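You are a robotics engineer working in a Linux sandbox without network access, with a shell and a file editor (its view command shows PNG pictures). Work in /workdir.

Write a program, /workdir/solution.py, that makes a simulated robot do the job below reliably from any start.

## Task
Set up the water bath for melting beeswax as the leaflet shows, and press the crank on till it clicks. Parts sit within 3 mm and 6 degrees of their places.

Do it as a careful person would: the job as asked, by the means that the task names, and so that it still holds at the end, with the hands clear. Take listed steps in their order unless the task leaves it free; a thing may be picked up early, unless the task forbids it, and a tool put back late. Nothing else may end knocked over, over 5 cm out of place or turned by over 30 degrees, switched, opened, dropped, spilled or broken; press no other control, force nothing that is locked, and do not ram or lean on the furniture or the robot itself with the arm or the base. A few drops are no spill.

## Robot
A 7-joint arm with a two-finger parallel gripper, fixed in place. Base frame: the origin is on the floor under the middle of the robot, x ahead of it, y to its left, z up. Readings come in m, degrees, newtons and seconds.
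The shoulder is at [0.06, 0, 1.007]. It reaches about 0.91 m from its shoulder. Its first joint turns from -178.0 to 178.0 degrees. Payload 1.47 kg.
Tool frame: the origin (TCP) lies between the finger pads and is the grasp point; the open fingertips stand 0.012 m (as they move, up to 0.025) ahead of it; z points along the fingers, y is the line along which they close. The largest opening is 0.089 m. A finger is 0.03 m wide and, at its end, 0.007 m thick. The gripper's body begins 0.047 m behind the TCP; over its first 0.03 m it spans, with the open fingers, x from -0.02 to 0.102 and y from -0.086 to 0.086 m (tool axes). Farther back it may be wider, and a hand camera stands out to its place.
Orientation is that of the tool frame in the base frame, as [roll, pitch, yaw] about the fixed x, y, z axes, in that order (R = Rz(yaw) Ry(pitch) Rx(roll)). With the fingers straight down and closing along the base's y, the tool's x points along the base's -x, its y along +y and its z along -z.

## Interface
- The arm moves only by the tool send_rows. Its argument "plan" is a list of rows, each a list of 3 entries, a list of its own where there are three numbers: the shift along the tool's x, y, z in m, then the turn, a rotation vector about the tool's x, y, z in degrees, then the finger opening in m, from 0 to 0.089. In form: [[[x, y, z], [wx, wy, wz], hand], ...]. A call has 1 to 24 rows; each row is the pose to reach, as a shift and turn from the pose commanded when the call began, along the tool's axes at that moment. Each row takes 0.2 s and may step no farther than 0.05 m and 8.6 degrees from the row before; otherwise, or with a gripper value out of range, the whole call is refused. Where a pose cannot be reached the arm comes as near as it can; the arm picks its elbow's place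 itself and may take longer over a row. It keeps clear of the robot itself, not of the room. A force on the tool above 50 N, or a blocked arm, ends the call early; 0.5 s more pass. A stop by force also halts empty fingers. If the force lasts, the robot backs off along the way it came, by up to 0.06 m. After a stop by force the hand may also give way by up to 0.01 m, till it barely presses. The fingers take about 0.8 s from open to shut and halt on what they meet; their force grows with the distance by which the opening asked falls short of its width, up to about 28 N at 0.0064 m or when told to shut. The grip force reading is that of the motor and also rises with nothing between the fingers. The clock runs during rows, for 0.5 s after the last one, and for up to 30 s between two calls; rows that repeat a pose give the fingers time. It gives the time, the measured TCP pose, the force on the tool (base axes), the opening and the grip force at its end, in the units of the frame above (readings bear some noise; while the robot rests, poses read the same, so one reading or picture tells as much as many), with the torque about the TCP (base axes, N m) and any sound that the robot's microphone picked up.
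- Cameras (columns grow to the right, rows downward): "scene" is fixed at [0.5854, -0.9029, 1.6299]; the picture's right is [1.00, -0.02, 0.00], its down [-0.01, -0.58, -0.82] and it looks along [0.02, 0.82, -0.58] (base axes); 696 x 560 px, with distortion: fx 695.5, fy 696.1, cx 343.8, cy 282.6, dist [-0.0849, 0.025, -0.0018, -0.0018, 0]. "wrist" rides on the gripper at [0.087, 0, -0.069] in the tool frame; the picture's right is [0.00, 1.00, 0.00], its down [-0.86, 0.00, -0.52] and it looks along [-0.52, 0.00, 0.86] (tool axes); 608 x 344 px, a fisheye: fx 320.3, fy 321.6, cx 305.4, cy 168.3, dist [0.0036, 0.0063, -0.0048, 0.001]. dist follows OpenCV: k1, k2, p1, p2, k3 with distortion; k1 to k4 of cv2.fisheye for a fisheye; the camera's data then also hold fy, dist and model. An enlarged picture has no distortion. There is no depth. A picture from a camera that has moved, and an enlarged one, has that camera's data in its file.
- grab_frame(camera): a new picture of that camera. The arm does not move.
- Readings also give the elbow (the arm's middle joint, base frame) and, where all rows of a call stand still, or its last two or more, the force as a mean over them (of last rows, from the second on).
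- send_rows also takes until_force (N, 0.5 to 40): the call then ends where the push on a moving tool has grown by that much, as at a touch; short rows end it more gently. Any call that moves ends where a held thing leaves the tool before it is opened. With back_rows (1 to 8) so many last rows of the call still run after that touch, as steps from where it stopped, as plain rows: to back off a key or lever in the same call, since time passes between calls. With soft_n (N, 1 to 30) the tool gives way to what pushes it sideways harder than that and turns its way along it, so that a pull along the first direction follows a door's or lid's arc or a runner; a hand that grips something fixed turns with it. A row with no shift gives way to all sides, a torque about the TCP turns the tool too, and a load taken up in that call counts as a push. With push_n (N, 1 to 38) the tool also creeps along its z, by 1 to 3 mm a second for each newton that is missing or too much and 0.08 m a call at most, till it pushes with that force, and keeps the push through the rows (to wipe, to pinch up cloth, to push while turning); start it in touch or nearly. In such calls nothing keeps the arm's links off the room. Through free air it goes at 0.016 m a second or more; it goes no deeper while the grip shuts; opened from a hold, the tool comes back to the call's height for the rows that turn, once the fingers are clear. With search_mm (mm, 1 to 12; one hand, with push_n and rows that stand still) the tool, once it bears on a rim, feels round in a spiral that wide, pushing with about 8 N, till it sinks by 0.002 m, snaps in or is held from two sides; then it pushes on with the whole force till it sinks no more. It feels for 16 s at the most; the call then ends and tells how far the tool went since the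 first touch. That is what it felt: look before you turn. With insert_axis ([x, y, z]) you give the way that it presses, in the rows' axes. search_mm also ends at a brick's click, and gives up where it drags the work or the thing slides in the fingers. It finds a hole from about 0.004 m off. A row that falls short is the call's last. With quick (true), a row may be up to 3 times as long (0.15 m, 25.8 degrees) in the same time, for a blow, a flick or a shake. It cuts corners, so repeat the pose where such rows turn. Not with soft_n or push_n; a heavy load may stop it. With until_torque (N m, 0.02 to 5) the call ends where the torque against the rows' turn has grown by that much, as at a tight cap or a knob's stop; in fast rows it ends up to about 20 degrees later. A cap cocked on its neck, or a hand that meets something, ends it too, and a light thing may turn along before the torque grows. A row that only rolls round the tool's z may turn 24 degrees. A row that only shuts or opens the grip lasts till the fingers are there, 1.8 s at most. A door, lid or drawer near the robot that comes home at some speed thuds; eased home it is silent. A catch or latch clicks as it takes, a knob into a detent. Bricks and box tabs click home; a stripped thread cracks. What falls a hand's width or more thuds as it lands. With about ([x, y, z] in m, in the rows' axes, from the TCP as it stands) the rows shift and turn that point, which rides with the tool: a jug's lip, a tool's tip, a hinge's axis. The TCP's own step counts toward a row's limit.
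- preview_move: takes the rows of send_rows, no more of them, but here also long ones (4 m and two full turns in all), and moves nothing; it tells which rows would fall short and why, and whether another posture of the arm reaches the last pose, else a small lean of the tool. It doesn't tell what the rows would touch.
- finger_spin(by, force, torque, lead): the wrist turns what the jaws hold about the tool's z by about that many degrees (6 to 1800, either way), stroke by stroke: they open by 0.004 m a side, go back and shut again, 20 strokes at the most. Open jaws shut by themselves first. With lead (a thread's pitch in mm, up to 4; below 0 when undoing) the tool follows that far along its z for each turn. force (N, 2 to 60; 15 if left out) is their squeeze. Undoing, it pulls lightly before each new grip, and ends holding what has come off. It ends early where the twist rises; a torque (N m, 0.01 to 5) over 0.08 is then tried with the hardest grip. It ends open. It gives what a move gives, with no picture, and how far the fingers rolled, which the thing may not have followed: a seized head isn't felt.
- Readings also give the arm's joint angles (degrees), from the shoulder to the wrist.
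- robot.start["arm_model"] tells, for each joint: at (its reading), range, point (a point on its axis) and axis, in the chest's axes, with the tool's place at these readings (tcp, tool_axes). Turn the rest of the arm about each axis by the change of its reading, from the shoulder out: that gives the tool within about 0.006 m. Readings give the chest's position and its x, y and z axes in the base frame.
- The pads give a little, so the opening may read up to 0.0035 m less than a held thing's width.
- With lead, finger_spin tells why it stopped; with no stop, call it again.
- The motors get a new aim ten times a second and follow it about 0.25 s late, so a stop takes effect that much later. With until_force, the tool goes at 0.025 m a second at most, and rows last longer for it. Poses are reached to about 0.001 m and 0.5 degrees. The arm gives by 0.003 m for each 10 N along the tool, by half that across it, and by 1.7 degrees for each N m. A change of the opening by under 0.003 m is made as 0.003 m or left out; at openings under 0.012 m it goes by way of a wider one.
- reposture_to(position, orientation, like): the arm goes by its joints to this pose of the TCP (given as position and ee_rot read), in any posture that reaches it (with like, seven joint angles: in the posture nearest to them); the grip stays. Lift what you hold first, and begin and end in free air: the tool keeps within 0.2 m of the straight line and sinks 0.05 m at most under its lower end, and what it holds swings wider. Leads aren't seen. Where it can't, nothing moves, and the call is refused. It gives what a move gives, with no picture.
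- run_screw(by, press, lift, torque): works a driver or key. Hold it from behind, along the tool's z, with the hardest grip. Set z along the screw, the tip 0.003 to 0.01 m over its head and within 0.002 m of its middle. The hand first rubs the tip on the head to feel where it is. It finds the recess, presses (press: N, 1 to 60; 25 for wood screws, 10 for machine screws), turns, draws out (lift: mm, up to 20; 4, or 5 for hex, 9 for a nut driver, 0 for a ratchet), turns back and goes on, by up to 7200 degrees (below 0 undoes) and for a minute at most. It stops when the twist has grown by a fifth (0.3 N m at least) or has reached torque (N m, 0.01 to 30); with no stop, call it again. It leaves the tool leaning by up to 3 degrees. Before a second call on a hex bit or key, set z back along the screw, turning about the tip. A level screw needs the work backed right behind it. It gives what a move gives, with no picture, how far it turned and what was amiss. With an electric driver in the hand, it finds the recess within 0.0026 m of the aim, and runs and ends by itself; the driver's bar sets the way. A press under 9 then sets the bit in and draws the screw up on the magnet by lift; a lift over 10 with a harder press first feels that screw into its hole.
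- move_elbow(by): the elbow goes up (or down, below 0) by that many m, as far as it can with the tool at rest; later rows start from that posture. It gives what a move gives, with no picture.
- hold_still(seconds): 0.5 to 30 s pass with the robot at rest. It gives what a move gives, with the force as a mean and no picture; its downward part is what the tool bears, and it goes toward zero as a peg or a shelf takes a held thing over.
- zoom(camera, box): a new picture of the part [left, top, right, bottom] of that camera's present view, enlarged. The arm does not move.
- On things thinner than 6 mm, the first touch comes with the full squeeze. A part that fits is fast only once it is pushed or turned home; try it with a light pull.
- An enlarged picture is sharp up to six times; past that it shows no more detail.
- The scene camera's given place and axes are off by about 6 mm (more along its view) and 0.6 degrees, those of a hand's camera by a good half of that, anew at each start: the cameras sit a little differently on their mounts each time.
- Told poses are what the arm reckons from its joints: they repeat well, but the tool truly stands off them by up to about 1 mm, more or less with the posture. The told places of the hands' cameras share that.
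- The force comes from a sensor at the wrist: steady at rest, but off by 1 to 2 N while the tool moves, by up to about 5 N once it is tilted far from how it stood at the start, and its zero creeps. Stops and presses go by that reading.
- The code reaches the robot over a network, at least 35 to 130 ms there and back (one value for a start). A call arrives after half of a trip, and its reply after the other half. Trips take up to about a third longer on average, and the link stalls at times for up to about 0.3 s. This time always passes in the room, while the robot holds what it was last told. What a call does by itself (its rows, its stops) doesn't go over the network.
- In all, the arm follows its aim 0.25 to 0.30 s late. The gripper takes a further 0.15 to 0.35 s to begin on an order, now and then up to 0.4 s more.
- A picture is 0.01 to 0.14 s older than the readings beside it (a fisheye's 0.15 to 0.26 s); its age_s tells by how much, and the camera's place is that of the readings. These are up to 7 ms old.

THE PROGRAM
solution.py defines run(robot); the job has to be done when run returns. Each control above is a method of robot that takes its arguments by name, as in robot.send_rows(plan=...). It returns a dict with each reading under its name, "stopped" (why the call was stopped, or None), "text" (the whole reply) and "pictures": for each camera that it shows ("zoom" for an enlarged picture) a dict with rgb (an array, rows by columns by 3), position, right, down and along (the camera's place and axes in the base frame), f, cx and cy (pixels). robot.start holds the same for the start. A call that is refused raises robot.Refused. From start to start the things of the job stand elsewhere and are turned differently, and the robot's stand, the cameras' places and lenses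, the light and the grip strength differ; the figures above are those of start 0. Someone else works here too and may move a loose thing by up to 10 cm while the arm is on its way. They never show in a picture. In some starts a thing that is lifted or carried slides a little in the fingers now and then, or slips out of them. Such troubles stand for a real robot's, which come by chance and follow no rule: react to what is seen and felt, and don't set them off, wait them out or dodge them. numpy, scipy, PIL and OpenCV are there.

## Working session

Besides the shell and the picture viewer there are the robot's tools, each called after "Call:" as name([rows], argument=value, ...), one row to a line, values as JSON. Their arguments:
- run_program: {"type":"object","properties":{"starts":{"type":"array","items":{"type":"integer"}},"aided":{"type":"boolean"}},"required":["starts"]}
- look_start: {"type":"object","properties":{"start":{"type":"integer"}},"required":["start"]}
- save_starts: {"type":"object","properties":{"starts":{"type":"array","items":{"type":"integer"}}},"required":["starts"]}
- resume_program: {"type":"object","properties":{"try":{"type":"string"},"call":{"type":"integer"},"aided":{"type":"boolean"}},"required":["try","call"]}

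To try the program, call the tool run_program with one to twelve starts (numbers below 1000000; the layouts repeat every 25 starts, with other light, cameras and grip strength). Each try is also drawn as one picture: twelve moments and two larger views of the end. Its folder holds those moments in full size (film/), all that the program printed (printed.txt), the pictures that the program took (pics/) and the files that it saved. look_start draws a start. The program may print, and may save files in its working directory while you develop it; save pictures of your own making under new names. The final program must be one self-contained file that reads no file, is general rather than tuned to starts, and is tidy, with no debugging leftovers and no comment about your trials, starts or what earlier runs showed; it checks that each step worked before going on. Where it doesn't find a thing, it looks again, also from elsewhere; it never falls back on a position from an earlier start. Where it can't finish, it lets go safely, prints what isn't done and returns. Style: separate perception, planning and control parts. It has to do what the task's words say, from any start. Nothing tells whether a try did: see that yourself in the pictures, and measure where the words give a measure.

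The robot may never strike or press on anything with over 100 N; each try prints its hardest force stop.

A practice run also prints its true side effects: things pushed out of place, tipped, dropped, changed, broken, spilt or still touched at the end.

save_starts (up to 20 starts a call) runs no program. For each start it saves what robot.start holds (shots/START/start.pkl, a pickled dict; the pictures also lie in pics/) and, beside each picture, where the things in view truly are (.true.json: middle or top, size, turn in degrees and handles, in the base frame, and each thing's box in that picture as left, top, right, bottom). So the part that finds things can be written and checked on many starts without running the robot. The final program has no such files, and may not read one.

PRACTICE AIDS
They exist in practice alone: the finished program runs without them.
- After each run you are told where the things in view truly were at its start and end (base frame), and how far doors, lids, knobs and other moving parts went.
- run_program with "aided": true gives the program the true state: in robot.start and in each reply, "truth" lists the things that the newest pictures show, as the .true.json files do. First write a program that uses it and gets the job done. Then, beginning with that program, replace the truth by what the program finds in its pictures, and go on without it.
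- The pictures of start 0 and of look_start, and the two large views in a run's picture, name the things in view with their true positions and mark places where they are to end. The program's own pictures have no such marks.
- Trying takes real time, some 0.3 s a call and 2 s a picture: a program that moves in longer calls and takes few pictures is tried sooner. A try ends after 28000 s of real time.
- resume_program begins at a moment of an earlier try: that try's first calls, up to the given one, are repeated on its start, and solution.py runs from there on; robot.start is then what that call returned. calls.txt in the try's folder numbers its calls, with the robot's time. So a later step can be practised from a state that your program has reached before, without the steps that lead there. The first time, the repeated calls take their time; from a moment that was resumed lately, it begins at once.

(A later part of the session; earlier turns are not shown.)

```bash
cd /workdir && cat dev/logger.py; cat dev/sm; ls dev; cat runs/030_start423/printed.txt; wc -l runs/030_start423/calls.txt; ls runs/030_start423/film
```

```text
import pickle, time, traceback
_LOG=open('log.txt','w'); _N=[0]; _REC=[]; _JOB=[None]; _TRUTH={}
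_NAMES={'warmer stand':'stand','unlit tea light':'tealight','oblong water pan':'pan','red pan cover':'cover','melting beaker':'beaker','stirring paddle':'paddle','beaker lid':'lid','dial thermometer':'thermometer','stirring crank':'crank','thermometer holder':'holder'}
def _log(*a): print(*a,file=_LOG,flush=True)
def _r(x,n=1): return np.round(np.asarray(x,float),n).tolist()
class _Spy:
    def __init__(s,robot): s._robot=robot; s.start=robot.start; s.Refused=robot.Refused
    def __getattr__(s,name):
        f=getattr(s._robot,name)
        def g(**k):
            _N[0]+=1
            r=f(**k)
            if r.get('truth'):
                t=r['truth']; t=t['things'] if isinstance(t,dict) else t
                _TRUTH.update({_NAMES.get(x['name']):x for x in t})
            if name not in('zoom','preview_move'):
                extra=[l for l in r['text'].split('\n') if l.split(':')[0] not in('t','position','ee_rot','ft_force','moment','gripper_width','gripper_force','joint angles','elbow','chest position','chest axes','mean force',"joints allow a turn about the tool's z of")]
                if name!='hold_still' or extra: _log(f"  #{_N[0]} {name[:4]} t{r['t']:.0f} n{len(k.get('plan',[]))}",{a:b for a,b in k.items() if a not in('plan','position','orientation','like')} or '',_r(np.array(r['position'])*1000),'F',_r(r['ft_force']),'w',_r(r['gripper_width']*1000),'q',[int(q) for q in r['joint angles']],'|'.join(extra).replace('the force on the tool changed by as much as was asked; the commanded pose now lies on the row\'s line, as far along as the tool got','TOUCH')[:300])
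            return r
        return g
def _state(w): return dict(bodies={n:(b.pose.copy(),b.held) for n,b in w.bodies.items()},table=w.table,installed=list(w.installed))
def _viewrec(v): return dict({k:x for k,x in v.__dict__.items() if k not in('rgb','hand','_levels','_oriented','camera')},camera=v.camera.name,error=v.camera.error.copy(),beige=v.camera.beige)
def _patch(cls,name,after=None,before=None):
    f=getattr(cls,name)
    def g(s,*a,**k):
        t0=time.process_time(); c=before(s,*a,**k) if before else None
        r=f(s,*a,**k)
        if after: after(s,r,c,time.process_time()-t0,*a,**k)
        return r
    setattr(cls,name,g)
def _look(s,r,c,dt,*a,**k):
    if r is not None: r.call=_N[0]
_patch(Eyes,'look',_look)
def _err(b,tool):
    if b.name not in _TRUTH: return ''
    return 'vs truth '+str(_r((carry(b.placed(tool),b.shape.centre)-_TRUTH[b.name]['centre'])*1000))+f" tilt {tilt(b.placed(tool)):.1f}/{_TRUTH[b.name]['tilt']}"+(f" yaw {heading(b.placed(tool)[:3,0]):.1f}/{[v for k,v in _TRUTH[b.name].items() if 'turn' in k or 'yaw' in k]}" if b.name in('paddle','crank') else '')
def _delta(old,new): return f"d{_r((new[:3,3]-old[:3,3])*1000)} r{_r(np.degrees(rotation_vector(new[:3,:3]@old[:3,:3].T)))}"
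def _track(s,r,c,dt,name,views):
    _REC.append(dict(kind='track',name=name,before=c,after=_state(s),views=[_viewrec(v) for v in views],ok=r))
    _log(f"[{len(_REC)-1}] track {name}{'(held)' if s[name].held else ''} {r}",_delta(c['bodies'][name][0],s[name].pose),'agree',[_r(agreement(s[name],[v],s.others(name)),2) for v in views],_err(s[name],views[0].tool),f'{dt:.1f}s')
_patch(World,'track',_track,lambda s,*a,**k:_state(s))
def _match(s,r,c,dt,names,views):
    _REC.append(dict(kind='match',name=s.load.name,names=list(names),before=c,after=_state(s),views=[_viewrec(v) for v in views]))
    _log(f"[{len(_REC)-1}] match",*[n+' '+_delta(c['bodies'][n][0],s[n].pose)+' '+str([_r(agreement(s[n],[v],s.others(n)),2) for v in views]) for n in [s.load.name,*names]],'slip',[_r(v.slip[:3]*1000) for v in views])
_patch(World,'match_load',_match,lambda s,*a,**k:_state(s))
def _find(s,r,c,dt,name,views,*a,**k):
    _REC.append(dict(kind='find',name=name,args=(a,k),before=c,views=[_viewrec(v) for v in views],ok=r is not None))
    if r is None or a or k.get('thorough'): _log(f"[{len(_REC)-1}] find {name}",len(views),None if r is None else (_r(r.centre*1000),_r(tilt(r.pose)),_r(agreement(r,views,s.others(name)),2)),f'{dt:.1f}s')
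_patch(World,'find',_find,lambda s,*a,**k:_state(s))
def _seek(s,r,c,dt,name,views,*a,**k):
    _REC.append(dict(kind='find',name=name,args=(a,dict(thorough=True)),before=c,views=[_viewrec(v) for v in views],ok=r is not None))
    _log(f"[{len(_REC)-1}] find(seek) {name}",len(views),None if r is None else (_r(r.centre*1000),_r(tilt(r.pose))),f'{dt:.1f}s')
_patch(Observer,'_seek',_seek,lambda s,*a,**k:_state(s.world))
def _moved(s,r,c,dt,name,views):
    if r:
        _REC.append(dict(kind='moved',name=name,before=_state(s),views=[_viewrec(v) for v in views])); _log(f"[{len(_REC)-1}] seems moved {name}")
_patch(World,'seems_moved',_moved)
def _transfer(s,r,c,dt,name):
    r,direct=r if isinstance(name,str) else (r,'turn %.0f'%name)
    _REC.append(dict(kind='plan',name=name,before=_state(s.world),views=[],plan=r and (r.pose,tuple(r.hold),*r[2:])))
    _log(f"[{len(_REC)-1}] plan {name} direct={direct}",None if r is None else f"lean {lean_of(r.pose@r.grip):.0f}/{lean_of(r.goal@r.grip):.0f} w{r.width*1000:.0f} cost {r.cost:.1f} grip {_r(r.grip[:3,3]*1000)}",f'{dt:.1f}s')
_patch(Planner,'next_move',_transfer); _patch(Planner,'crank_turn',_transfer)
def _wayout(s,r,c,dt,b):
    if r: _log(f"way out {b.name} direct=False lean {lean_of(r.pose@r.grip):.0f}/{lean_of(r.goal@r.grip):.0f} w{r.width*1000:.0f} cost {r.cost:.1f} {dt:.0f}s")
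_patch(Planner,'way_out',_wayout)
def _lower(s,r,c,dt,*a,**k): _log('lowered to',_r(r*1000))
_patch(Handler,'lower',_lower)
def _send(s,r,c,dt,poses,**k):
    if r and not k.get('quiet'): _log('      lag',_r((s.tool[:3,3]-poses[-1][:3,3])*1000),_r(pose_gap(s.tool,poses[-1])[1],2))
_patch(Arm,'send',_send)
def _rest(s,r,c,dt,*a): _log('      rest',_r((s.tool[:3,3]-c[:3,3])*1000),_r(pose_gap(s.tool,c)[1],2),'F',_r(s.reading['ft_force']))
_patch(Arm,'rest',_rest,lambda s,*a:s.aim.copy())
def _installed(s,r,c,dt,step,name):
    if name=='stand': return
    w=s.world; _log(f"== {step.__name__} {name} done at call {_N[0]}; misfit",_r(np.array(w.misfit(name))*[1000,1]),'true paddle',[v for k,v in _TRUTH.get('paddle',{}).items() if 'turn' in k or 'yaw' in k],'off axis',_r((w[name].pose-w['stand'].pose)[:2,3]*1000))
    e=s.observer.eyes
    _REC.append(dict(kind='done',name=name,call=_N[0],before=_state(w),views=[],cams={c.name:(c.error,c.beige) for c in(e.wrist,e.scene)}))
_patch(Job,'persist',_installed)
_patch(Observer,'inspect_bath',lambda s,r,c,dt:_log('inspect',r,{n:_r(np.array(s.world.misfit(n))*[1000,1]) for n in SEATS}))
_patch(Job,'__init__',lambda s,*a:_JOB.__setitem__(0,s))
def _trouble(s,*a): Exception.__init__(s,*a); _log('!! Trouble',*a)
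Trouble.__init__=_trouble
_run=run
def run(robot):
    t0=time.time()
    try: _run(_Spy(robot))
    except Exception: _log(traceback.format_exc()); print(traceback.format_exc()[-300:])
    finally:
        if 'stand' in _TRUTH: _log('TRUE offsets',{n:_r((np.array(_TRUTH[n]['centre'])-_TRUTH['stand']['centre'])*1000,0) for n in SEATS if n in _TRUTH})
        _log('real %.0f cpu %.0f calls %d peakMB %d'%(time.time()-t0,time.process_time(),_N[0],__import__('resource').getrusage(0).ru_maxrss>>10))
        pickle.dump(dict(rec=_REC,start=robot.start),open('rec.pkl','wb'))
#!/bin/bash
# summary of runs: dev/sm 014
for d in /workdir/runs/$1_start*; do echo "## $(basename $d) $(grep -h '^real' $d/log.txt)"; grep -h "Trouble\|seems moved\|Traceback\|Error\|direct=False\| False " $d/log.txt | cut -c1-110 | head -${2:-12}; grep -h "^inspect" $d/log.txt | sed 's/ {.*//' | grep -v '\[\]'; done
cache
chk.py
collect.py
collect2.py
core0.py
final_029.py
lg
lib.py
logger.py
m2.py
meas.py
mont.py
rec.py
sheet.py
sm
solution_019.py
src_024
src_025
src_026
src_027
src_028
st0.py
sub.py
survey_only.py
t1.py
t10.py
t11.py
t12.py
t13.py
t14.py
t15.py
t16.py
t17.py
t18.py
t19.py
t2.py
t20.py
t21.py
t22.py
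t23.py
t24.py
t25.py
t26.py
t27.py
t28.py
t29.py
t3.py
t30.py
t31.py
t32.py
t33.py
t4.py
t5.py
t6.py
t7.py
t8.py
t9.py
zs.py
336 runs/030_start423/calls.txt
00_0s.png
01_24s.png
02_43s.png
03_96s.png
04_115s.png
05_152s.png
06_179s.png
07_229s.png
08_272s.png
09_336s.png
10_400s.png
11_487s.png
```

View /workdir/runs/030_start423/film.png

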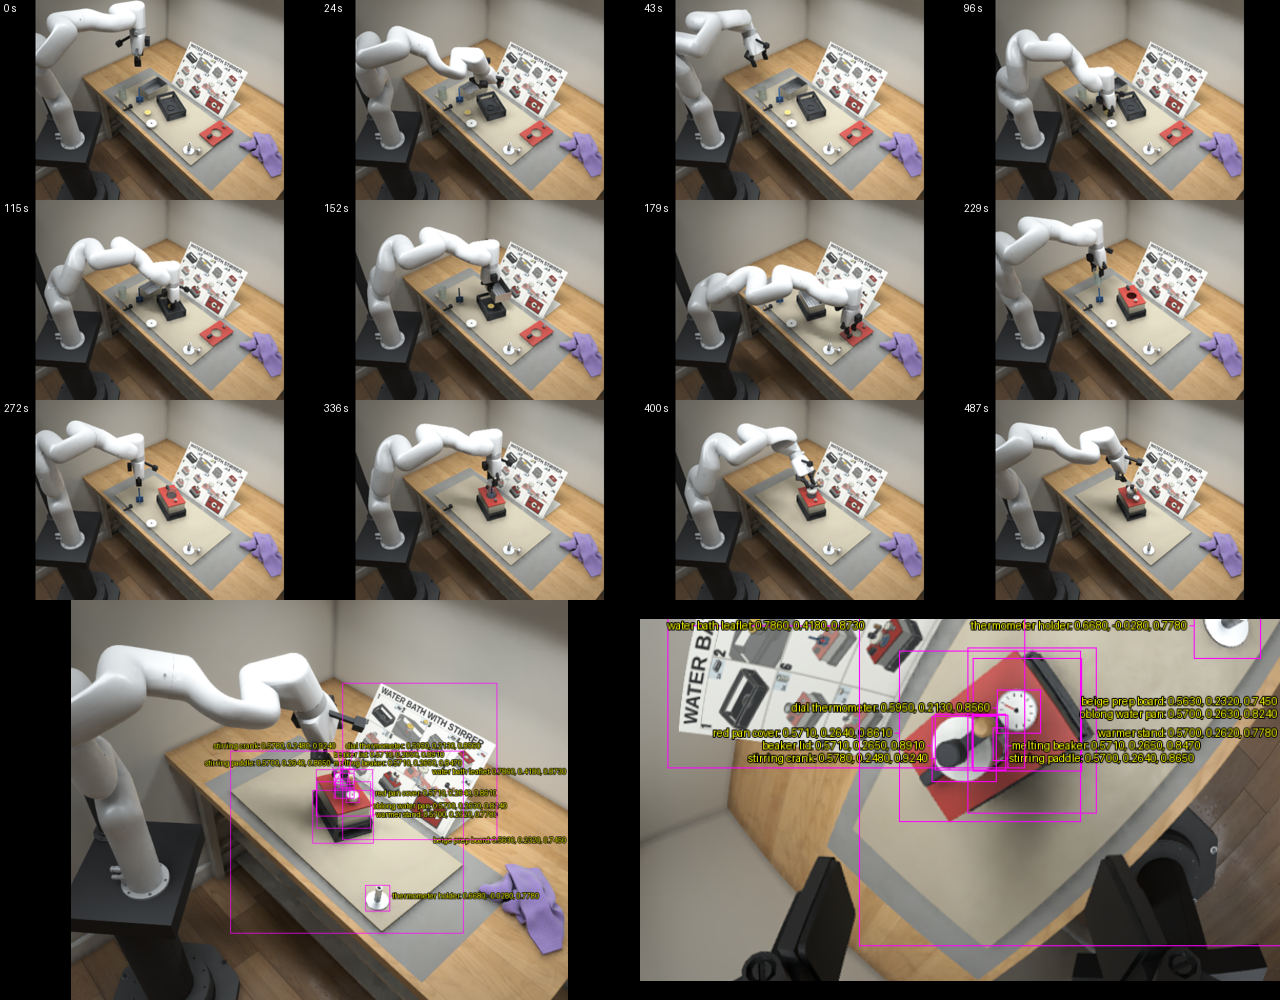

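```bash
cd /workdir && ./build.sh dev/logger.py && md5sum solution.py && cat src/g_plan.py | head -5 && sed -n 1,256p src/h_grasp.py
```

```text
2753 solution.py
da680f287c44ba10af927497919cf5d0  solution.py
# ======================================================================
# Planning: reach, room and routes
# ======================================================================

class Kinematics:
# ======================================================================
# Planning: how to take a part and how to put it down
# ======================================================================

APPROACH = 0.05     # the hand comes in and leaves along its fingers by this much
LIFT = 0.025        # a part is lifted, and waits over its place, this far clear
LEAST_ROOM = 0.0012
MOST_LEAN = 78.0
AWKWARD = 6.0       # the cost from which on a transfer is worth avoiding


class Transfer(collections.namedtuple("Transfer", "pose hold grip rise goal cost")):
    """pose: the part as it lies; grip: the tool in the part's frame; rise: its lift; goal: where it goes."""

    @property
    def width(self):
        return self.hold.width * MM


# Poses that a part may go to, what speaks against each, and how deep it goes in there.
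Target = collections.namedtuple("Target", "goals costs depth")


def opening_round(width):
    return min(OPEN, width + 0.012)


def opening_to_release(width):
    return min(OPEN, max(width + 0.008, 0.014))


@functools.lru_cache(maxsize=None)
def grips_of(hold, flips):
    """Tool poses in the part's frame that pinch it at the hold, and what speaks against each."""
    contact = np.linspace((hold.x, hold.y, hold.low), (hold.x, hold.y, hold.high), 21) * MM
    tip, grips, costs = fingertip(hold.width * MM), [], []
    for flip, lean in itertools.product(flips, np.arange(-150, 151, 7.5)):
        turn = about(Z, hold.azimuth + 90 + flip) @ about(Y, 180 + lean)
        sides = (-10, -5, 0, 5, 10) if abs(lean) > 20 else (0,)
        for depth, side in itertools.product((1, 2.5, 4, 5.5, 7, 10, 14), sides):
            grip = frame(turn, contact[10] - turn @ (side * MM, 0, tip - depth * MM))
            across, _, along = carry(inverse(grip), contact).T
            bite = np.minimum(0.015 - np.abs(across), np.minimum(tip - along, along - tip + 0.038))
            length = (bite > 0.001).mean() * (hold.high - hold.low)
            if length > 6 and bite.max() > 0.003:
                grips.append(grip)
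                costs.append(hold.cost + 1.5 * (1 - min(length, 18) / 18) + 1.5 * ramp(-bite.max(), -0.007, -0.003)
                             + 20 * abs(across[bite > 0.001].mean()))
    return np.array(grips), np.array(costs)


def lean_of(tools):
    return 180 - tilt(tools)


def lean_cost(tools):
    return np.where(lean_of(tools) < MOST_LEAN, 0.7 * (lean_of(tools) / 45) ** 2, np.inf)


class Planner:
    """Chooses grips that work both where a part lies and where it is to go; shuns those of plans that failed."""

    def __init__(self, kinematics, world):
        self.kinematics, self.world, self.router = kinematics, world, Router(kinematics, world)
        self.failed = []

    def outward(self, points):
        return unit((points - self.kinematics.shoulder) * [1, 1, 0])

    def seat_target(self, name):
        """A part's place in the bath. The thermometer needs its socket within reach and the crank out of its way."""
        goals = self.world.goals(name)
        costs = np.zeros(len(goals))
        if name == "cover":
            costs = 6 * ramp(goals[:, :3, 0] @ self.outward(goals[0, :3, 3]), -0.1, 0.6)
        if name == "crank":
            costs = np.array([{0: 1.5, 180: 0.5}.get(turn, 0.0) for turn in SEATS[name].turns])
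        return Target(goals, costs, SEATS[name].depth * MM)

    def parking_target(self, name, down):
        """Free poses on the board, turned every way, for a part that rests with the given direction down."""
        shape, board = SHAPES[name], self.world["board"]
        spots = carry(board.pose, np.array(grid_of(range(-280, 281, 28), range(-120, 121, 24), 10)) * MM)
        obstacles, skin = self.world.standing([name, "board"]), shape.skin(max(0.004, shape.radius / 8))
        reach = np.linalg.norm((spots - self.kinematics.shoulder)[:, :2], axis=1)
        goals, costs = [], []
        for yaw in range(0, 360, 30):
            poses = resting(shape, about(Z, yaw) @ rest_turns(name, [down], 360)[0], spots)
            rim = (board.shape.high[:2] - np.abs(carry(inverse(board.pose) @ poses, skin)[..., :2])).min((1, 2))
            room = clearance(poses, np.c_[skin, np.zeros(len(skin))], obstacles, -np.inf, 0.09)
            cost = np.where(np.minimum(rim, room) > 0.012,
                            3 * np.abs(reach - 0.57) + 15 * (0.09 - room) + ramp(-rim, -0.05, -0.01), np.inf)
            best = distinct(shape, poses, 1 / (1 + cost), 2, 0.08)
            goals.extend(poses[best])
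            costs.extend(cost[best])
        return Target(np.reshape(goals, (-1, 4, 4)), np.array(costs), 0.0)

    def resting_target(self, name, pose):
        """Free poses on the board for a part that rests in one of its usual ways or, failing that, as in that pose."""
        targets = [self.parking_target(name, down) for down in RESTS[name] + [-pose[2, :3]]]
        goals = np.concatenate([target.goals for target in targets])
        costs = np.concatenate([target.costs + 3 * (target is targets[-1]) for target in targets])
        if not SYMMETRY[name]:
            return Target(np.concatenate([spun(goal, range(0, 360, 30)) for goal in goals]), np.repeat(costs, 12), 0.0)
        return Target(goals, costs, 0.0)

    def next_move(self, name):
        """The transfer that takes a part to its place or, where that is better, to a stopover; and which it is."""
        body, target = self.world[name], self.seat_target(name)
        direct = self.transfer(body, target)
        if direct is not None and direct.cost < AWKWARD:
            return direct, True
        detour = self.stopover(body, target, direct.cost + 1.5 if direct else np.inf)
        return detour or direct, detour is None

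    def way_out(self, body):
        """A transfer that takes a part away before the growing bath hems it in; None where there is no need."""
        with self.world.built_up_to(body.name):
            if self.transfer(body, self.seat_target(body.name), limit=AWKWARD):
                return None
        target = self.resting_target(body.name, body.pose)
        with self.world.built_up_to(body.name):
            later = self.transfer(body, target)
        return self.transfer(body, target, limit=min(later.cost - 1.5, AWKWARD) if later else AWKWARD)

    def crank_turn(self, degrees):
        """A grip on the crank's hub and the tool's path that turn it by that much, or by a part of it; or None."""
        crank = self.world["crank"]
        for share in (1.0, 0.5, 0.25):
            arc = spun(levelled(crank.pose), np.linspace(0, share * degrees, 25))
            plan = self.transfer(crank, Target(arc[-1:], 0.0, 0.0), HUB_HOLDS, limit=AWKWARD - 2 * share)
            if plan is not None and self.router.arm_is_clear(arc @ plan.grip).all():
                rolls = self.kinematics.solve(arc @ plan.grip)[0][:, 6]
                if np.abs(np.diff(rolls)).max() < 1:
                    return plan
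        return None

    def crank_press(self):
        """The pose at which the shut fingertips touch the top of the crank's hub, or None."""
        crank = self.world["crank"]
        turns = np.array([about(Z, azimuth) @ about(Y, 180 + lean)
                          for azimuth in range(0, 360, 30) for lean in range(-40, 41, 10)])
        corners = finger_shape(0.0).corners @ np.swapaxes(turns, 1, 2)
        lowest = corners[..., 2:] < corners[..., 2:].min(1, keepdims=True) + 1e-4
        tools = frames(turns, carry(crank.pose, HUB_TOP * Z) - (corners * lowest).sum(1) / lowest.sum(1))
        costs = self._costs(shifted(tools, 0.005 * Z), LIFT, [(0.0, ())])
        return tools[costs.argmin()] if np.isfinite(costs.min()) else None

    def stopover(self, body, target, limit=np.inf):
        """A transfer to a place on the board from which the part can go on to the target, or None."""
        best = None
        for down in RESTS[body.name]:
            parking = self.parking_target(body.name, down)
            if self.transfer(body, parking, limit=limit) is None:
                continue
            for goal, cost in zip(parking.goals, parking.costs):
                with self.world.supposing(body.moved(goal)) as parked:
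                    onward = self.transfer(parked, target, limit=limit - cost - 1)
                first = onward and self.transfer(body, Target(goal[None], cost + onward.cost, 0.0), limit=limit)
                if first:
                    best, limit = first, first.cost - 0.3
        return best

    def transfer(self, body, target, holds=None, limit=np.inf):
        """The best way, costing less than the limit, to move the body to the target; or None."""
        name, is_round, best = body.name, not SYMMETRY[body.name], None
        poses = spun(body.pose, heading(body.pose[2, :2]) + np.arange(0, 360, 15)) if is_round else body.pose[None]
        rise = self._rise(body)
        for hold in (holds or HOLDS[name]) if len(target.goals) else ():
            (grips, costs), width = grips_of(hold, (0,) if is_round else (0, 180)), hold.width * MM
            for plan in self.failed:
                costs = costs + (plan.hold is hold) * ramp((grips[:, :3, :3] * plan.grip[:3, :3]).sum((1, 2)), 2.9, 3.0)
            least = (costs + lean_cost(poses @ grips[:, None]).min(1)
                     + (lean_cost(target.goals @ grips[:, None]) + target.costs).min(1))
            order = np.argsort(least)
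            for batch in np.array_split(order, len(order) * max(len(poses), 8) // 600 + 1):
                batch = batch[least[batch] < limit]
                picks = costs[batch, None] + self._costs(poses @ grips[batch, None], rise,
                                                         [(opening_round(width), ()), (width, [name])])
                useful = picks.min(1, initial=np.inf) < limit
                batch, picks = batch[useful], picks[useful]
                places = target.costs + self._place_costs(name, target.goals @ grips[batch, None], width, target.depth)
                for _ in range(12 * bool(len(batch))):
                    index = (picks.min(1) + places.min(1)).argmin()
                    pick, place = picks[index].argmin(), places[index].argmin()
                    plan = Transfer(poses[pick], hold, grips[batch[index]], rise, target.goals[place],
                                    picks[index, pick] + places[index, place])
                    if plan.cost >= limit:
                        break
                    if not self.can_take(name, plan):
                        picks[index, pick] = np.inf
                    elif not self.can_leave(name, plan.goal @ plan.grip, width, target.depth):
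                        places[index, place] = np.inf
                    else:
                        best, limit = plan, plan.cost - 0.05
        return best

    def adapted(self, name, plan, change):
        """The plan after a change of the part's pose, or None. Where room is short, a slight turn isn't followed."""
        poses, hold = [change @ plan.pose], plan.hold
        if pose_gap(poses[0], plan.pose)[1] < 5:
            contact = carry(plan.pose, np.array([hold.x, hold.y, (hold.low + hold.high) / 2]) * MM)
            poses += [shifted(plan.pose, carry(change, contact) - contact + lift * Z) for lift in (0.0, 0.001)]
        plans = (plan._replace(pose=pose) for pose in poses)
        return next((plan for plan in plans if self.can_take(name, plan, 0.0)), None)

    def best_goal(self, load, width, target):
        """The best of the target's goals for a part that is in the hand already, or None."""
        tools = target.goals @ inverse(load.pose)
        costs = target.costs + self._place_costs(load.name, tools, width, target.depth)
        for index in np.argsort(costs)[:np.isfinite(costs).sum()]:
            if self.can_leave(load.name, tools[index], width, target.depth):
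                return target.goals[index]
        return None

    def _rise(self, body):
        """How far a part has to be lifted to come clear of what it sits in."""
        heights = np.arange(LIFT, 0.13, 0.01)
        bath = [self.world[name] for name in self.world.installed if name != body.name]
        room = clearance(shifted(np.tile(body.pose, (len(heights), 1, 1)), heights[:, None] * Z),
                         body.shape.probe, bath, -np.inf)
        return heights[np.argmax(room >= min(0.012, room.max()))]

    def _place_costs(self, name, tools, width, depth):
        return self._costs(tools, depth + LIFT, [(opening_to_release(width), [name]), (width, [name])])

    def _costs(self, tools, rise, hands):
        """What speaks against each of an array of tool poses: lean, strain and lack of room for the given hands."""
        flat = tools.reshape(-1, 4, 4)
        costs, room = lean_cost(flat), np.full(len(flat), np.inf)
        for poses in (shifted(flat, rise * Z), backed(flat, APPROACH), flat):
            live = np.flatnonzero(np.isfinite(costs))
            if len(live):
                costs[live] += 0.4 * self.kinematics.strain(poses[live])
        for opening, without in hands:
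            live = np.flatnonzero(np.isfinite(costs) & (room > LEAST_ROOM))
            for batch in np.array_split(live, len(live) // 500 + 1) if len(live) else ():
                probe = hand_probe(round(opening, 3), 0.009)
                room[batch] = np.minimum(room[batch], self.router.room(flat[batch], probe, without))
        costs += np.where(room > LEAST_ROOM, 2.0 * ramp(-room, -0.005, -LEAST_ROOM) ** 2, np.inf)
        return costs.reshape(tools.shape[:-2])

    def _is_free(self, start, end, opening, without, room):
        path = np.concatenate([[start], straight_path(start, end, 0.01)])
        return (self.router.room(path, probe_for(opening), without).min() > room - 0.0005
                and self.router.arm_is_clear(path[[0, -1]]).all())

    def can_take(self, name, plan, room=LEAST_ROOM):
        tool = plan.pose @ plan.grip
        return (self._is_free(backed(tool, APPROACH), tool, opening_round(plan.width), (), room)
                and self._is_free(tool, shifted(tool, plan.rise * Z), plan.width, [name], room))

    def can_leave(self, name, tool, width, depth, room=LEAST_ROOM):
        """Whether the hand can lower a part to that pose, let go of it and draw back."""
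        return (self._is_free(shifted(tool, (depth + LIFT) * Z), tool, width, [name], room)
                and self._is_free(tool, backed(tool, APPROACH), opening_to_release(width), [name], room))
```

Call:
run_program(starts=[423], aided=true)

```text
start 423: the program ran to its end; ended at 485 s after 338 calls; force stops 0; side effects: none; picture: runs/031_start423/film.png
truly, at the start (base frame, m): warmer stand middle [0.57, 0.262, 0.778], turned 114.0 degrees; unlit tea light middle [0.439, 0.21, 0.758], turned -46.0 degrees; oblong water pan middle [0.457, 0.407, 0.778], turned 44.0 degrees; red pan cover middle [0.821, 0.089, 0.766], turned 40.0 degrees; melting beaker middle [0.276, 0.332, 0.793], turned 57.0 degrees; stirring paddle middle [0.382, 0.306, 0.806], turned 10.0 degrees; beaker lid middle [0.467, 0.129, 0.758], turned 96.0 degrees; dial thermometer middle [0.694, -0.027, 0.768], turned 64.0 degrees; stirring crank middle [0.316, 0.256, 0.755], turned -157.0 degrees; beige prep board middle [0.563, 0.232, 0.745], turned -46.0 degrees
truly, at the end (base frame, m): warmer stand middle [0.57, 0.262, 0.778], turned 114.0 degrees; oblong water pan middle [0.571, 0.264, 0.824], turned 114.0 degrees; red pan cover middle [0.57, 0.264, 0.861], turned -65.0 degrees; melting beaker middle [0.57, 0.265, 0.847], turned 21.0 degrees; stirring paddle middle [0.572, 0.264, 0.865], turned 25.0 degrees; beaker lid middle [0.571, 0.264, 0.891], turned 81.0 degrees; dial thermometer middle [0.594, 0.213, 0.856], turned -145.0 degrees; stirring crank middle [0.579, 0.247, 0.924], turned -65.0 degrees; beige prep board middle [0.563, 0.232, 0.745], turned -46.0 degrees; thermometer holder middle [0.668, -0.028, 0.778], turned -46.0 degrees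; water bath leaflet middle [0.786, 0.418, 0.873], turned -45.0 degrees
```

```bash
cd /workdir && md5sum solution.py && grep -v "^  #\|^      " runs/031_start423/log.txt | cut -c1-260 | head -70
```

```text
da680f287c44ba10af927497919cf5d0  solution.py
[10] plan tealight direct=True lean 0/0 w38 cost 1.1 grip [0.0, -0.0, 32.6] 0.7s
[11] track tealight True d[-0.1, 0.4, 0.0] r[-0.0, -0.1, -0.0] agree [0.89, 0.8] vs truth [0.3, -0.2, 0.3] tilt 0.1/0 0.2s
[12] track tealight(held) True d[-0.4, -0.6, -0.3] r[0.1, -0.4, 0.0] agree [0.85, 0.67] vs truth [-0.5, -0.2, -0.4] tilt 0.4/0 0.2s
[13] track tealight(held) True d[-0.1, -0.0, -0.0] r[0.0, -0.2, 0.0] agree [0.85, 0.67] vs truth [-0.3, 0.4, -0.0] tilt 0.3/0 0.2s
[14] track stand True d[0.3, -0.3, 0.1] r[0.1, 0.0, -0.0] agree [0.75, 0.82] vs truth [0.6, 0.5, -0.1] tilt 0.1/0 0.5s
[15] match tealight d[-0.0, -0.1, -0.0] r[0.1, -0.0, 0.0] [0.84, 0.65] stand d[-0.1, 0.1, -0.1] r[0.0, 0.0, -0.0] [0.76, 0.83] slip [[-0.1, 0.0, -0.1], [-0.1, 0.0, -0.2]]
lowered to 1.1
[16] track tealight True d[0.4, 0.4, -0.5] r[0.3, -0.3, -0.0] agree [0.88, 0.69] vs truth [0.8, 0.3, 0.3] tilt 0.6/0 0.2s
== install tealight done at call 72; misfit [0.9, 0.6] true paddle [10.0] off axis [0.3, 0.8]
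[18] plan pan direct=True lean 0/0 w3 cost 0.1 grip [0.0, 46.5, 52.0] 0.1s
[19] track pan True d[-0.1, 0.4, -0.3] r[0.1, 0.0, 0.0] agree [0.75, 0.71] vs truth [0.3, 0.8, -0.5] tilt 0.1/0 0.4s
[20] track pan(held) True d[-0.3, -1.2, 1.2] r[1.3, -0.3, -0.1] agree [0.73, 0.68] vs truth [-0.2, 0.8, -1.0] tilt 1.0/0 0.6s
[21] track pan(held) True d[-0.1, 0.9, 0.8] r[-0.4, 0.1, -0.2] agree [0.75, 0.52] vs truth [-0.6, -0.0, -1.8] tilt 0.4/1 0.5s
[22] track stand True d[-0.1, 0.3, -0.2] r[0.0, 0.0, 0.1] agree [0.62, 0.75] vs truth [0.4, 0.8, -0.4] tilt 0.2/0 0.4s
[23] match pan d[-0.1, -0.1, -0.0] r[-0.1, -0.0, 0.1] [0.78, 0.64] stand d[-0.4, -0.1, -0.3] r[0.0, -0.0, -0.0] [0.68, 0.77] slip [[-0.0, 0.1, 0.0], [-0.6, 0.2, 0.3]]
[24] track pan(held) True d[0.1, 0.2, -0.0] r[0.0, -0.0, -0.1] agree [0.78, 0.64] vs truth [0.2, 0.2, -1.6] tilt 0.3/0 0.6s
[25] match pan d[-0.0, -0.2, 0.0] r[-0.0, 0.0, 0.1] [0.81, 0.71] stand d[0.2, 0.1, -0.0] r[0.0, -0.0, -0.0] [0.68, 0.79] slip [[-0.0, 0.0, -0.0], [-0.5, 0.2, 0.2]]
lowered to -0.1
[26] track pan True d[0.5, 0.4, 0.5] r[0.1, 0.2, 0.1] agree [0.67, 0.69] vs truth [-0.4, 0.4, -0.9] tilt 0.4/0 0.4s
== install pan done at call 107; misfit [0.6, 0.5] true paddle [10.0] off axis [0.3, -0.3]
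[28] plan cover direct=True lean 8/8 w28 cost 1.2 grip [-57.0, 2.5, 40.6] 0.1s
[29] track cover True d[-0.1, -0.1, 0.3] r[-0.0, 0.0, 0.0] agree [0.74, 0.76] vs truth [-0.1, -0.6, -0.0] tilt 0.0/0 0.4s
[30] track cover(held) True d[0.0, 0.0, 0.0] r[0.1, -0.1, -0.1] agree [0.76, 0.75] vs truth [-0.1, 0.5, -0.8] tilt 0.2/0 0.5s
[31] track cover(held) True d[0.2, -0.3, -0.4] r[0.1, 0.2, 0.1] agree [0.74, 0.76] vs truth [-0.2, 0.2, -0.4] tilt 0.3/0 0.6s
[32] track pan True d[0.4, 0.0, 0.1] r[0.0, -0.0, -0.0] agree [0.61, 0.74] vs truth [-0.0, 0.4, -0.8] tilt 0.4/0 0.3s
[33] match cover d[-0.2, -0.1, -0.1] r[-0.0, -0.0, 0.0] [0.75, 0.73] stand d[0.1, 0.1, -0.0] r[0.0, -0.0, 0.0] [0.64, 0.78] pan d[-0.3, -0.1, -0.2] r[-0.0, -0.0, -0.0] [0.6, 0.75] slip [[0.1, 0.1, 0.1], [-0.4, 0.1, -0.0]]
lowered to 0.9
[34] track cover True d[0.1, 0.0, -0.4] r[0.1, -0.0, 0.0] agree [0.73, 0.75] vs truth [-0.0, -0.2, -0.0] tilt 0.2/0 0.4s
== install cover done at call 135; misfit [0.6, 0.3] true paddle [10.0] off axis [0.8, -0.2]
[36] plan beaker direct=True lean 0/0 w54 cost 0.0 grip [0.0, -0.0, 84.5] 0.3s
[37] track beaker True d[0.0, -0.1, -0.5] r[-0.0, -0.1, -0.0] agree [0.67, 0.7] vs truth [0.4, -0.1, -0.7] tilt 0.1/0 0.5s
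[38] track beaker(held) True d[-0.1, 0.1, 0.0] r[-0.2, -0.2, 0.0] agree [0.69, 0.63] vs truth [0.2, -0.0, -0.5] tilt 0.3/0 0.6s
[39] track beaker(held) True d[-0.1, -0.4, -0.1] r[0.2, -0.0, -0.0] agree [0.74, 0.69] vs truth [0.6, 0.3, -0.7] tilt 0.1/0 0.7s
[40] track cover True d[0.0, -0.1, 0.0] r[-0.0, -0.0, -0.1] agree [0.7, 0.7] vs truth [-0.0, -0.3, 0.0] tilt 0.2/0 0.4s
[41] match beaker d[-0.2, 0.3, -0.1] r[-0.0, -0.1, 0.0] [0.75, 0.68] stand d[0.5, -0.4, -0.3] r[0.0, -0.0, -0.0] [0.79, 0.81] cover d[-0.1, -0.3, -0.3] r[-0.0, 0.0, 0.0] [0.72, 0.72] slip [[0.2, -0.1, -0.2], [-0.2, 0.5, -0.2]]
lowered to 0.5
[42] track beaker True d[0.1, 2.0, -0.7] r[0.2, -0.3, -0.0] agree [0.7, 0.74] vs truth [-0.2, 0.2, -1.1] tilt 0.2/0 0.4s
== install beaker done at call 168; misfit [2.6, 0.2] true paddle [10.0] off axis [0.2, 2.7]
[44] seems moved cover
[45] track cover True d[-1.1, 1.8, 0.4] r[0.0, 0.1, 0.2] agree [0.73, 0.72, 0.59, 0.63] vs truth [-0.1, 0.3, 0.1] tilt 0.1/0 0.7s
[46] plan paddle direct=True lean 0/0 w8 cost 0.1 grip [0.0, 0.0, 112.3] 0.2s
[47] track paddle True d[-0.1, 0.0, -0.7] r[-0.0, -0.1, 0.5] agree [0.85, 0.85] vs truth [0.4, 0.6, -0.4] tilt 0.1/0 yaw 10.9/[10.0] 0.2s
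[48] track paddle(held) True d[0.1, 0.0, 0.1] r[-0.3, 0.0, -0.2] agree [0.82, 0.79] vs truth [0.3, 0.6, -0.2] tilt 0.4/0 yaw 11.0/[10.0] 0.3s
[49] track paddle(held) True d[-0.1, -0.5, 0.3] r[0.2, 0.1, 0.6] agree [0.91, 0.94] vs truth [0.3, 0.3, -0.5] tilt 0.3/0 yaw -66.0/[-66.0] 0.3s
[50] track cover True d[0.0, 0.0, 0.1] r[-0.0, -0.0, -0.2] agree [0.73, 0.72] vs truth [-0.1, 0.4, 0.2] tilt 0.1/0 0.3s
[51] match paddle d[-0.3, -0.1, 0.2] r[0.1, 0.0, 0.1] [0.92, 0.94] stand d[-0.0, 0.1, 0.1] r[0.0, -0.0, 0.0] [0.73, 0.76] cover d[-0.2, -0.0, -0.2] r[-0.0, -0.0, 0.0] [0.76, 0.74] beaker d[0.3, -0.3, -0.4] r[-0.3, -0.3, -0.0] [0.39, 0.51] slip [[-0.0, -0.0, -0
lowered to 0.1
[52] track paddle True d[0.3, 0.2, 0.4] r[-0.3, -0.0, 0.0] agree [0.88, 0.88] vs truth [0.6, -0.1, -0.2] tilt 0.0/0 yaw -66.0/[-66.0] 0.2s
== install paddle done at call 211; misfit [1.1, 0.3] true paddle [-66.0] off axis [-0.1, 4.2]
[54] plan lid direct=True lean 0/0 w57 cost 1.8 grip [0.0, -0.0, 29.9] 1.4s
[55] track lid True d[-0.0, -0.1, -0.5] r[0.0, -0.0, 0.0] agree [0.94, 0.87] vs truth [0.3, -0.2, -0.3] tilt 0.0/0 0.2s
[56] track lid(held) True d[0.1, 0.5, 0.0] r[-0.1, 0.0, 0.0] agree [0.87, 0.78] vs truth [1.0, 0.2, -0.1] tilt 0.1/0 0.3s
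[57] track lid(held) True d[0.1, -0.0, 0.0] r[-0.0, 0.0, 0.0] agree [0.86, 0.76] vs truth [0.0, 0.4, 0.2] tilt 0.2/0 0.3s
[58] track cover True d[0.2, 0.2, 0.1] r[0.0, -0.0, 0.0] agree [0.7, 0.72] vs truth [-0.1, 0.6, 0.0] tilt 0.1/0 0.4s
[59] match lid d[-0.4, -0.0, 0.3] r[0.0, -0.3, 0.0] [0.87, 0.79] stand d[-0.1, 0.2, 0.2] r[0.0, -0.0, 0.0] [0.71, 0.73] cover d[-0.1, 0.0, -0.2] r[-0.0, -0.0, 0.0] [0.73, 0.74] beaker d[0.5, -0.2, -0.2] r[-0.2, -0.2, -0.0] [0.33, 0.53] paddle d[-0.4, -0.1, -0.
lowered to 0.2
[60] track lid True d[-0.0, 0.1, 0.0] r[0.3, -0.2, -0.0] agree [0.93, 0.91] vs truth [0.0, 0.4, -0.3] tilt 0.3/0 0.2s
== install lid done at call 243; misfit [0.4, 0.3] true paddle [-66.0] off axis [-0.6, 4.5]
== note_spin paddle done at call 246; misfit [1.8, 0.9] true paddle [-66.0] off axis [-0.1, 4.9]
[63] plan crank direct=True lean 38/52 w22 cost 5.1 grip [-5.4, 20.2, 21.7] 1.6s
[64] track crank True d[-0.5, -0.5, -0.2] r[0.0, 0.1, 0.1] agree [0.88, 0.62] vs truth [-0.4, -0.9, -0.3] tilt 90.1/90 yaw -157.1/[-157.0] 0.2s
[65] track crank(held) True d[0.1, 1.7, 0.7] r[-1.5, 3.8, -2.8] agree [0.77, 0.79] vs truth [0.2, 0.2, -0.3] tilt 86.4/87 yaw -155.0/[-155.0] 0.3s
[66] track crank(held) True d[-0.1, -0.3, 0.0] r[0.5, -0.5, 0.2] agree [0.87, 0.0] vs truth [-0.2, 0.6, -0.2] tilt 0.6/1 yaw -156.3/[-156.0] 0.2s
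[67] track cover True d[0.2, 0.1, -0.0] r[-0.1, 0.0, 0.1] agree [0.81, 0.74] vs truth [-0.1, 0.8, -0.1] tilt 0.1/0 0.3s
[68] match crank d[-0.0, 0.0, 0.1] r[0.1, 0.0, 0.1] [0.87, 0.0] stand d[0.1, 0.1, 0.0] r[0.0, -0.0, -0.0] [0.0, 0.76] cover d[-0.1, 0.0, -0.1] r[-0.0, 0.0, -0.0] [0.83, 0.75] paddle d[-0.4, -0.2, -0.1] r[-0.0, 0.1, 0.0] [0.0, 0.68] slip [[0.1, -0.0, -0.1], [-0
lowered to 1.6
[69] track crank True d[-0.3, -0.7, -0.4] r[0.0, 0.2, -0.3] agree [0.91, 0.0] vs truth [-0.5, 0.4, -0.9] tilt 0.2/0 yaw -156.8/[-157.0] 0.1s
== install crank done at call 283; misfit [0.3, 0.5] true paddle [-67.0] off axis [-0.5, 4.7]
== press_crank crank done at call 283; misfit [0.3, 0.5] true paddle [-67.0] off axis [-0.5, 4.7]
== swing_crank_aside crank done at call 283; misfit [0.3, 0.5] true paddle [-67.0] off axis [-0.5, 4.7]
```

```bash
cd /workdir && awk '/^\[36\]/,/^\[46\]/' runs/031_start423/log.txt | cut -c1-230; tail -22 runs/031_start423/log.txt | grep -v "^  #\|^      " | cut -c1-300
```

```text
[36] plan beaker direct=True lean 0/0 w54 cost 0.0 grip [0.0, -0.0, 84.5] 0.3s
  #139 send t210 n8  [349.9, 328.6, 914.1] F [-0.4, 0.0, -0.1] w 66.4 q [39, 0, 9, 126, 0, 56, -2] 
      lag [-0.9, 0.7, 0.7] 0.25
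  #140 send t212 n5  [276.0, 332.1, 885.0] F [-0.4, 0.0, 0.1] w 66.4 q [43, -7, 13, 139, 2, 48, -5] 
      lag [-0.4, 0.1, 0.3] 0.31
      rest [0.0, 0.3, 0.5] 0.34 F [-0.1, -0.1, 0.0]
[37] track beaker True d[0.0, -0.1, -0.5] r[-0.0, -0.1, -0.0] agree [0.67, 0.7] vs truth [0.4, -0.1, -0.7] tilt 0.1/0 0.5s
  #144 send t215 n2  [276.4, 332.7, 869.6] F [-0.2, 0.1, 0.0] w 66.4 q [43, -5, 13, 140, 1, 45, -5] 
      lag [0.0, 0.8, -0.1] 0.31
  #145 send t217 n7 {'until_force': 3.5} [276.3, 332.5, 846.1] F [-0.3, 0.1, -0.1] w 66.4 q [43, -2, 13, 141, 0, 41, -4] 
      lag [-0.1, 0.6, -0.6] 0.34
  #146 send t219 n7 {'until_force': 3.5} [276.2, 332.7, 834.7] F [-0.4, -0.2, 0.2] w 66.4 q [43, -1, 13, 142, 0, 39, -3] 
      lag [-0.2, 0.8, -0.0] 0.34
  #147 send t221 n2  [276.4, 332.6, 835.0] F [-0.3, -0.3, 0.3] w 54.0 q [43, -1, 13, 142, 0, 39, -4] 
      lag [0.0, 0.7, 0.3] 0.34
  #148 send t223 n5  [276.0, 332.4, 860.0] F [-0.3, -0.2, -0.8] w 54.0 q [43, -4, 13, 141, 1, 43, -4] 
      lag [-0.4, 0.5, 0.3] 0.34
      rest [-0.2, 0.6, 0.2] 0.34 F [-0.2, -0.2, -0.8]
[38] track beaker(held) True d[-0.1, 0.1, 0.0] r[-0.2, -0.2, 0.0] agree [0.69, 0.63] vs truth [0.2, -0.0, -0.5] tilt 0.3/0 0.6s
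  #152 send t226 n2  [292.9, 328.4, 924.6] F [0.0, 0.1, -1.1] w 54.0 q [41, -9, 12, 134, 2, 55, -5] 
      lag [-0.6, -0.0, 0.4] 0.24
  #153 send t228 n6  [380.3, 307.8, 987.3] F [-0.2, -0.1, -0.7] w 54.0 q [36, -5, 7, 119, 0, 66, -4] 
      lag [0.0, -0.3, -0.2] 0.28
  #154 send t230 n6  [484.6, 283.4, 980.1] F [-0.3, 0.0, -0.9] w 54.0 q [30, 7, 3, 105, 0, 66, -1] 
      lag [0.3, -0.2, 0.1] 0.14
  #155 send t232 n6  [571.3, 263.2, 966.7] F [-0.3, -0.1, -0.7] w 54.0 q [29, 20, -3, 90, 1, 69, 2] 
      lag [0.3, -0.1, 0.4] 0.18
      rest [0.1, 0.0, 0.4] 0.25 F [-0.2, -0.1, -0.7]
[39] track beaker(held) True d[-0.1, -0.4, -0.1] r[0.2, -0.0, -0.0] agree [0.74, 0.69] vs truth [0.6, 0.3, -0.7] tilt 0.1/0 0.7s
[40] track cover True d[0.0, -0.1, 0.0] r[-0.0, -0.0, -0.1] agree [0.7, 0.7] vs truth [-0.0, -0.3, 0.0] tilt 0.2/0 0.4s
[41] match beaker d[-0.2, 0.3, -0.1] r[-0.0, -0.1, 0.0] [0.75, 0.68] stand d[0.5, -0.4, -0.3] r[0.0, -0.0, -0.0] [0.79, 0.81] cover d[-0.1, -0.3, -0.3] r[-0.0, 0.0, 0.0] [0.72, 0.72] slip [[0.2, -0.1, -0.2], [-0.2, 0.5, -0.2]]
  #159 send t236 n2 {'until_force': 3.5} [571.1, 263.2, 955.5] F [-0.2, 0.2, -0.9] w 54.0 q [29, 20, -2, 91, 1, 67, 2] 
      lag [-0.1, 0.2, -0.3] 0.29
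  #160 send t238 n5 {'until_force': 3.5} [571.1, 263.4, 944.5] F [-0.3, -0.1, -1.0] w 54.0 q [29, 21, -2, 92, 1, 66, 2] 
      lag [-0.1, 0.4, -0.3] 0.29
  #161 send t240 n9 {'until_force': 3.5} [571.4, 263.4, 935.9] F [-0.4, 0.0, -0.6] w 54.0 q [29, 21, -2, 93, 1, 64, 2] 
      lag [0.2, 0.4, 0.1] 0.23
  #162 send t244 n14 {'until_force': 3.5} [571.1, 263.5, 890.6] F [-0.3, 0.0, -0.7] w 54.0 q [29, 24, -2, 97, 1, 58, 2] 
      lag [-0.1, 0.5, -0.6] 0.29
  #163 send t246 n10 {'until_force': 3.5} [571.5, 263.8, 888.7] F [-0.3, 0.1, 0.9] w 54.0 q [29, 24, -2, 97, 1, 58, 2] stopped in row 8: TOUCH
lowered to 0.5
  #164 send t247 n2  [571.5, 263.0, 888.4] F [1.4, -1.6, 0.1] w 61.9 q [29, 24, -2, 97, 1, 57, 2] 
      lag [0.0, -0.8, -0.3] 0.62
  #165 send t250 n8  [571.2, 263.0, 938.4] F [-0.2, -0.3, 0.0] w 61.9 q [29, 21, -2, 93, 1, 65, 2] 
      lag [-0.5, -0.8, -0.3] 0.41
      rest [-0.5, -0.5, -0.3] 0.41 F [-0.2, -0.2, 0.3]
[42] track beaker True d[0.1, 2.0, -0.7] r[0.2, -0.3, -0.0] agree [0.7, 0.74] vs truth [-0.2, 0.2, -1.1] tilt 0.2/0 0.4s
== install beaker done at call 168; misfit [2.6, 0.2] true paddle [10.0] off axis [0.2, 2.7]
[44] seems moved cover
  #172 send t255 n9  [467.8, 279.4, 958.8] F [-0.3, 0.0, -0.7] w 88.8 q [36, -9, 1, 138, -42, 27, 16] 
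      lag [-0.8, 0.4, -0.1] 0.32
      rest [-0.7, 0.1, 0.1] 0.28 F [-0.5, -0.2, -0.3]
  #176 send t259 n9  [513.8, 199.1, 959.0] F [-0.4, -0.2, -0.4] w 88.8 q [39, -8, -17, 135, 14, 29, -10] 
      lag [-0.3, -0.8, 0.1] 0.28
  #177 send t261 n5  [534.3, 165.1, 958.9] F [-0.5, -0.3, -0.2] w 88.8 q [39, -7, -25, 135, 39, 30, -21] 
      lag [0.4, -0.9, 0.0] 0.38
  #178 move t262 n0 {'by': 0.3} [534.1, 165.4, 959.0] F [-0.5, 0.0, -0.4] w 88.8 q [39, -7, -25, 135, 39, 30, -21] out of reach, approached as far as the arm can: row 1
  #179 repo t263 n0  [533.8, 165.9, 958.7] F [-0.3, -0.1, -0.2] w 88.8 q [14, -6, 0, 135, 44, 32, -24] 
      rest [-0.1, 0.0, 0.0] 0.1 F [-0.6, 0.1, -0.2]
[45] track cover True d[-1.1, 1.8, 0.4] r[0.0, 0.1, 0.2] agree [0.73, 0.72, 0.59, 0.63] vs truth [-0.1, 0.3, 0.1] tilt 0.1/0 0.7s
[46] plan paddle direct=True lean 0/0 w8 cost 0.1 grip [0.0, 0.0, 112.3] 0.2s
[83] track crank True d[1.3, -0.6, -0.3] r[-0.4, -0.1, 0.1] agree [0.88, 0.76] vs truth [0.5, 0.2, -1.0] tilt 0.2/0 yaw -65.4/[-65.0] 0.3s
== point_crank crank done at call 327; misfit [2.3, 0.7] true paddle [25.0] off axis [1.3, 0.6]
[85] track cover True d[0.3, -1.6, 0.4] r[0.0, 0.1, 0.1] agree [0.85, 0.81, 0.79, 0.8] vs truth [0.8, -0.2, 0.1] tilt 0.1/0 0.6s
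[86] track lid True d[0.6, -2.1, -0.3] r[0.1, -0.2, -0.0] agree [0.81, 0.9, 0.78, 0.88] vs truth [0.7, 0.4, -0.1] tilt 0.4/0 0.4s
[87] track crank True d[-0.1, 1.8, -0.3] r[0.1, 0.1, -0.2] agree [0.82, 0.84, 0.75, 0.84] vs truth [0.8, 0.3, -0.8] tilt 0.1/0 yaw -65.5/[-65.0] 0.4s
[88] track thermometer True d[-0.4, 2.0, -1.4] r[0.2, 0.0, 0.0] agree [0.45, 0.77, 0.82, 0.76] vs truth [0.5, 0.2, -0.4] tilt 0.4/0 0.3s
inspect [] {'tealight': [2.7, 0.6], 'pan': [1.5, 0.4], 'cover': [0.6, 0.3], 'beaker': [3.3, 0.8], 'paddle': [1.1, 0.7], 'lid': [2.0, 0.4], 'crank': [1.0, 0.8], 'thermometer': [1.8, 0.4]}
TRUE offsets {'tealight': [0.0, 1.0, -13.0], 'pan': [1.0, 2.0, 46.0], 'cover': [0.0, 2.0, 83.0], 'beaker': [0.0, 3.0, 69.0], 'paddle': [2.0, 2.0, 87.0], 'lid': [1.0, 2.0, 113.0], 'crank': [9.0, -15.0, 146.0], 'thermometer': [24.0, -49.0, 78.0]}
real 804 cpu 84 calls 338 peakMB 306
```

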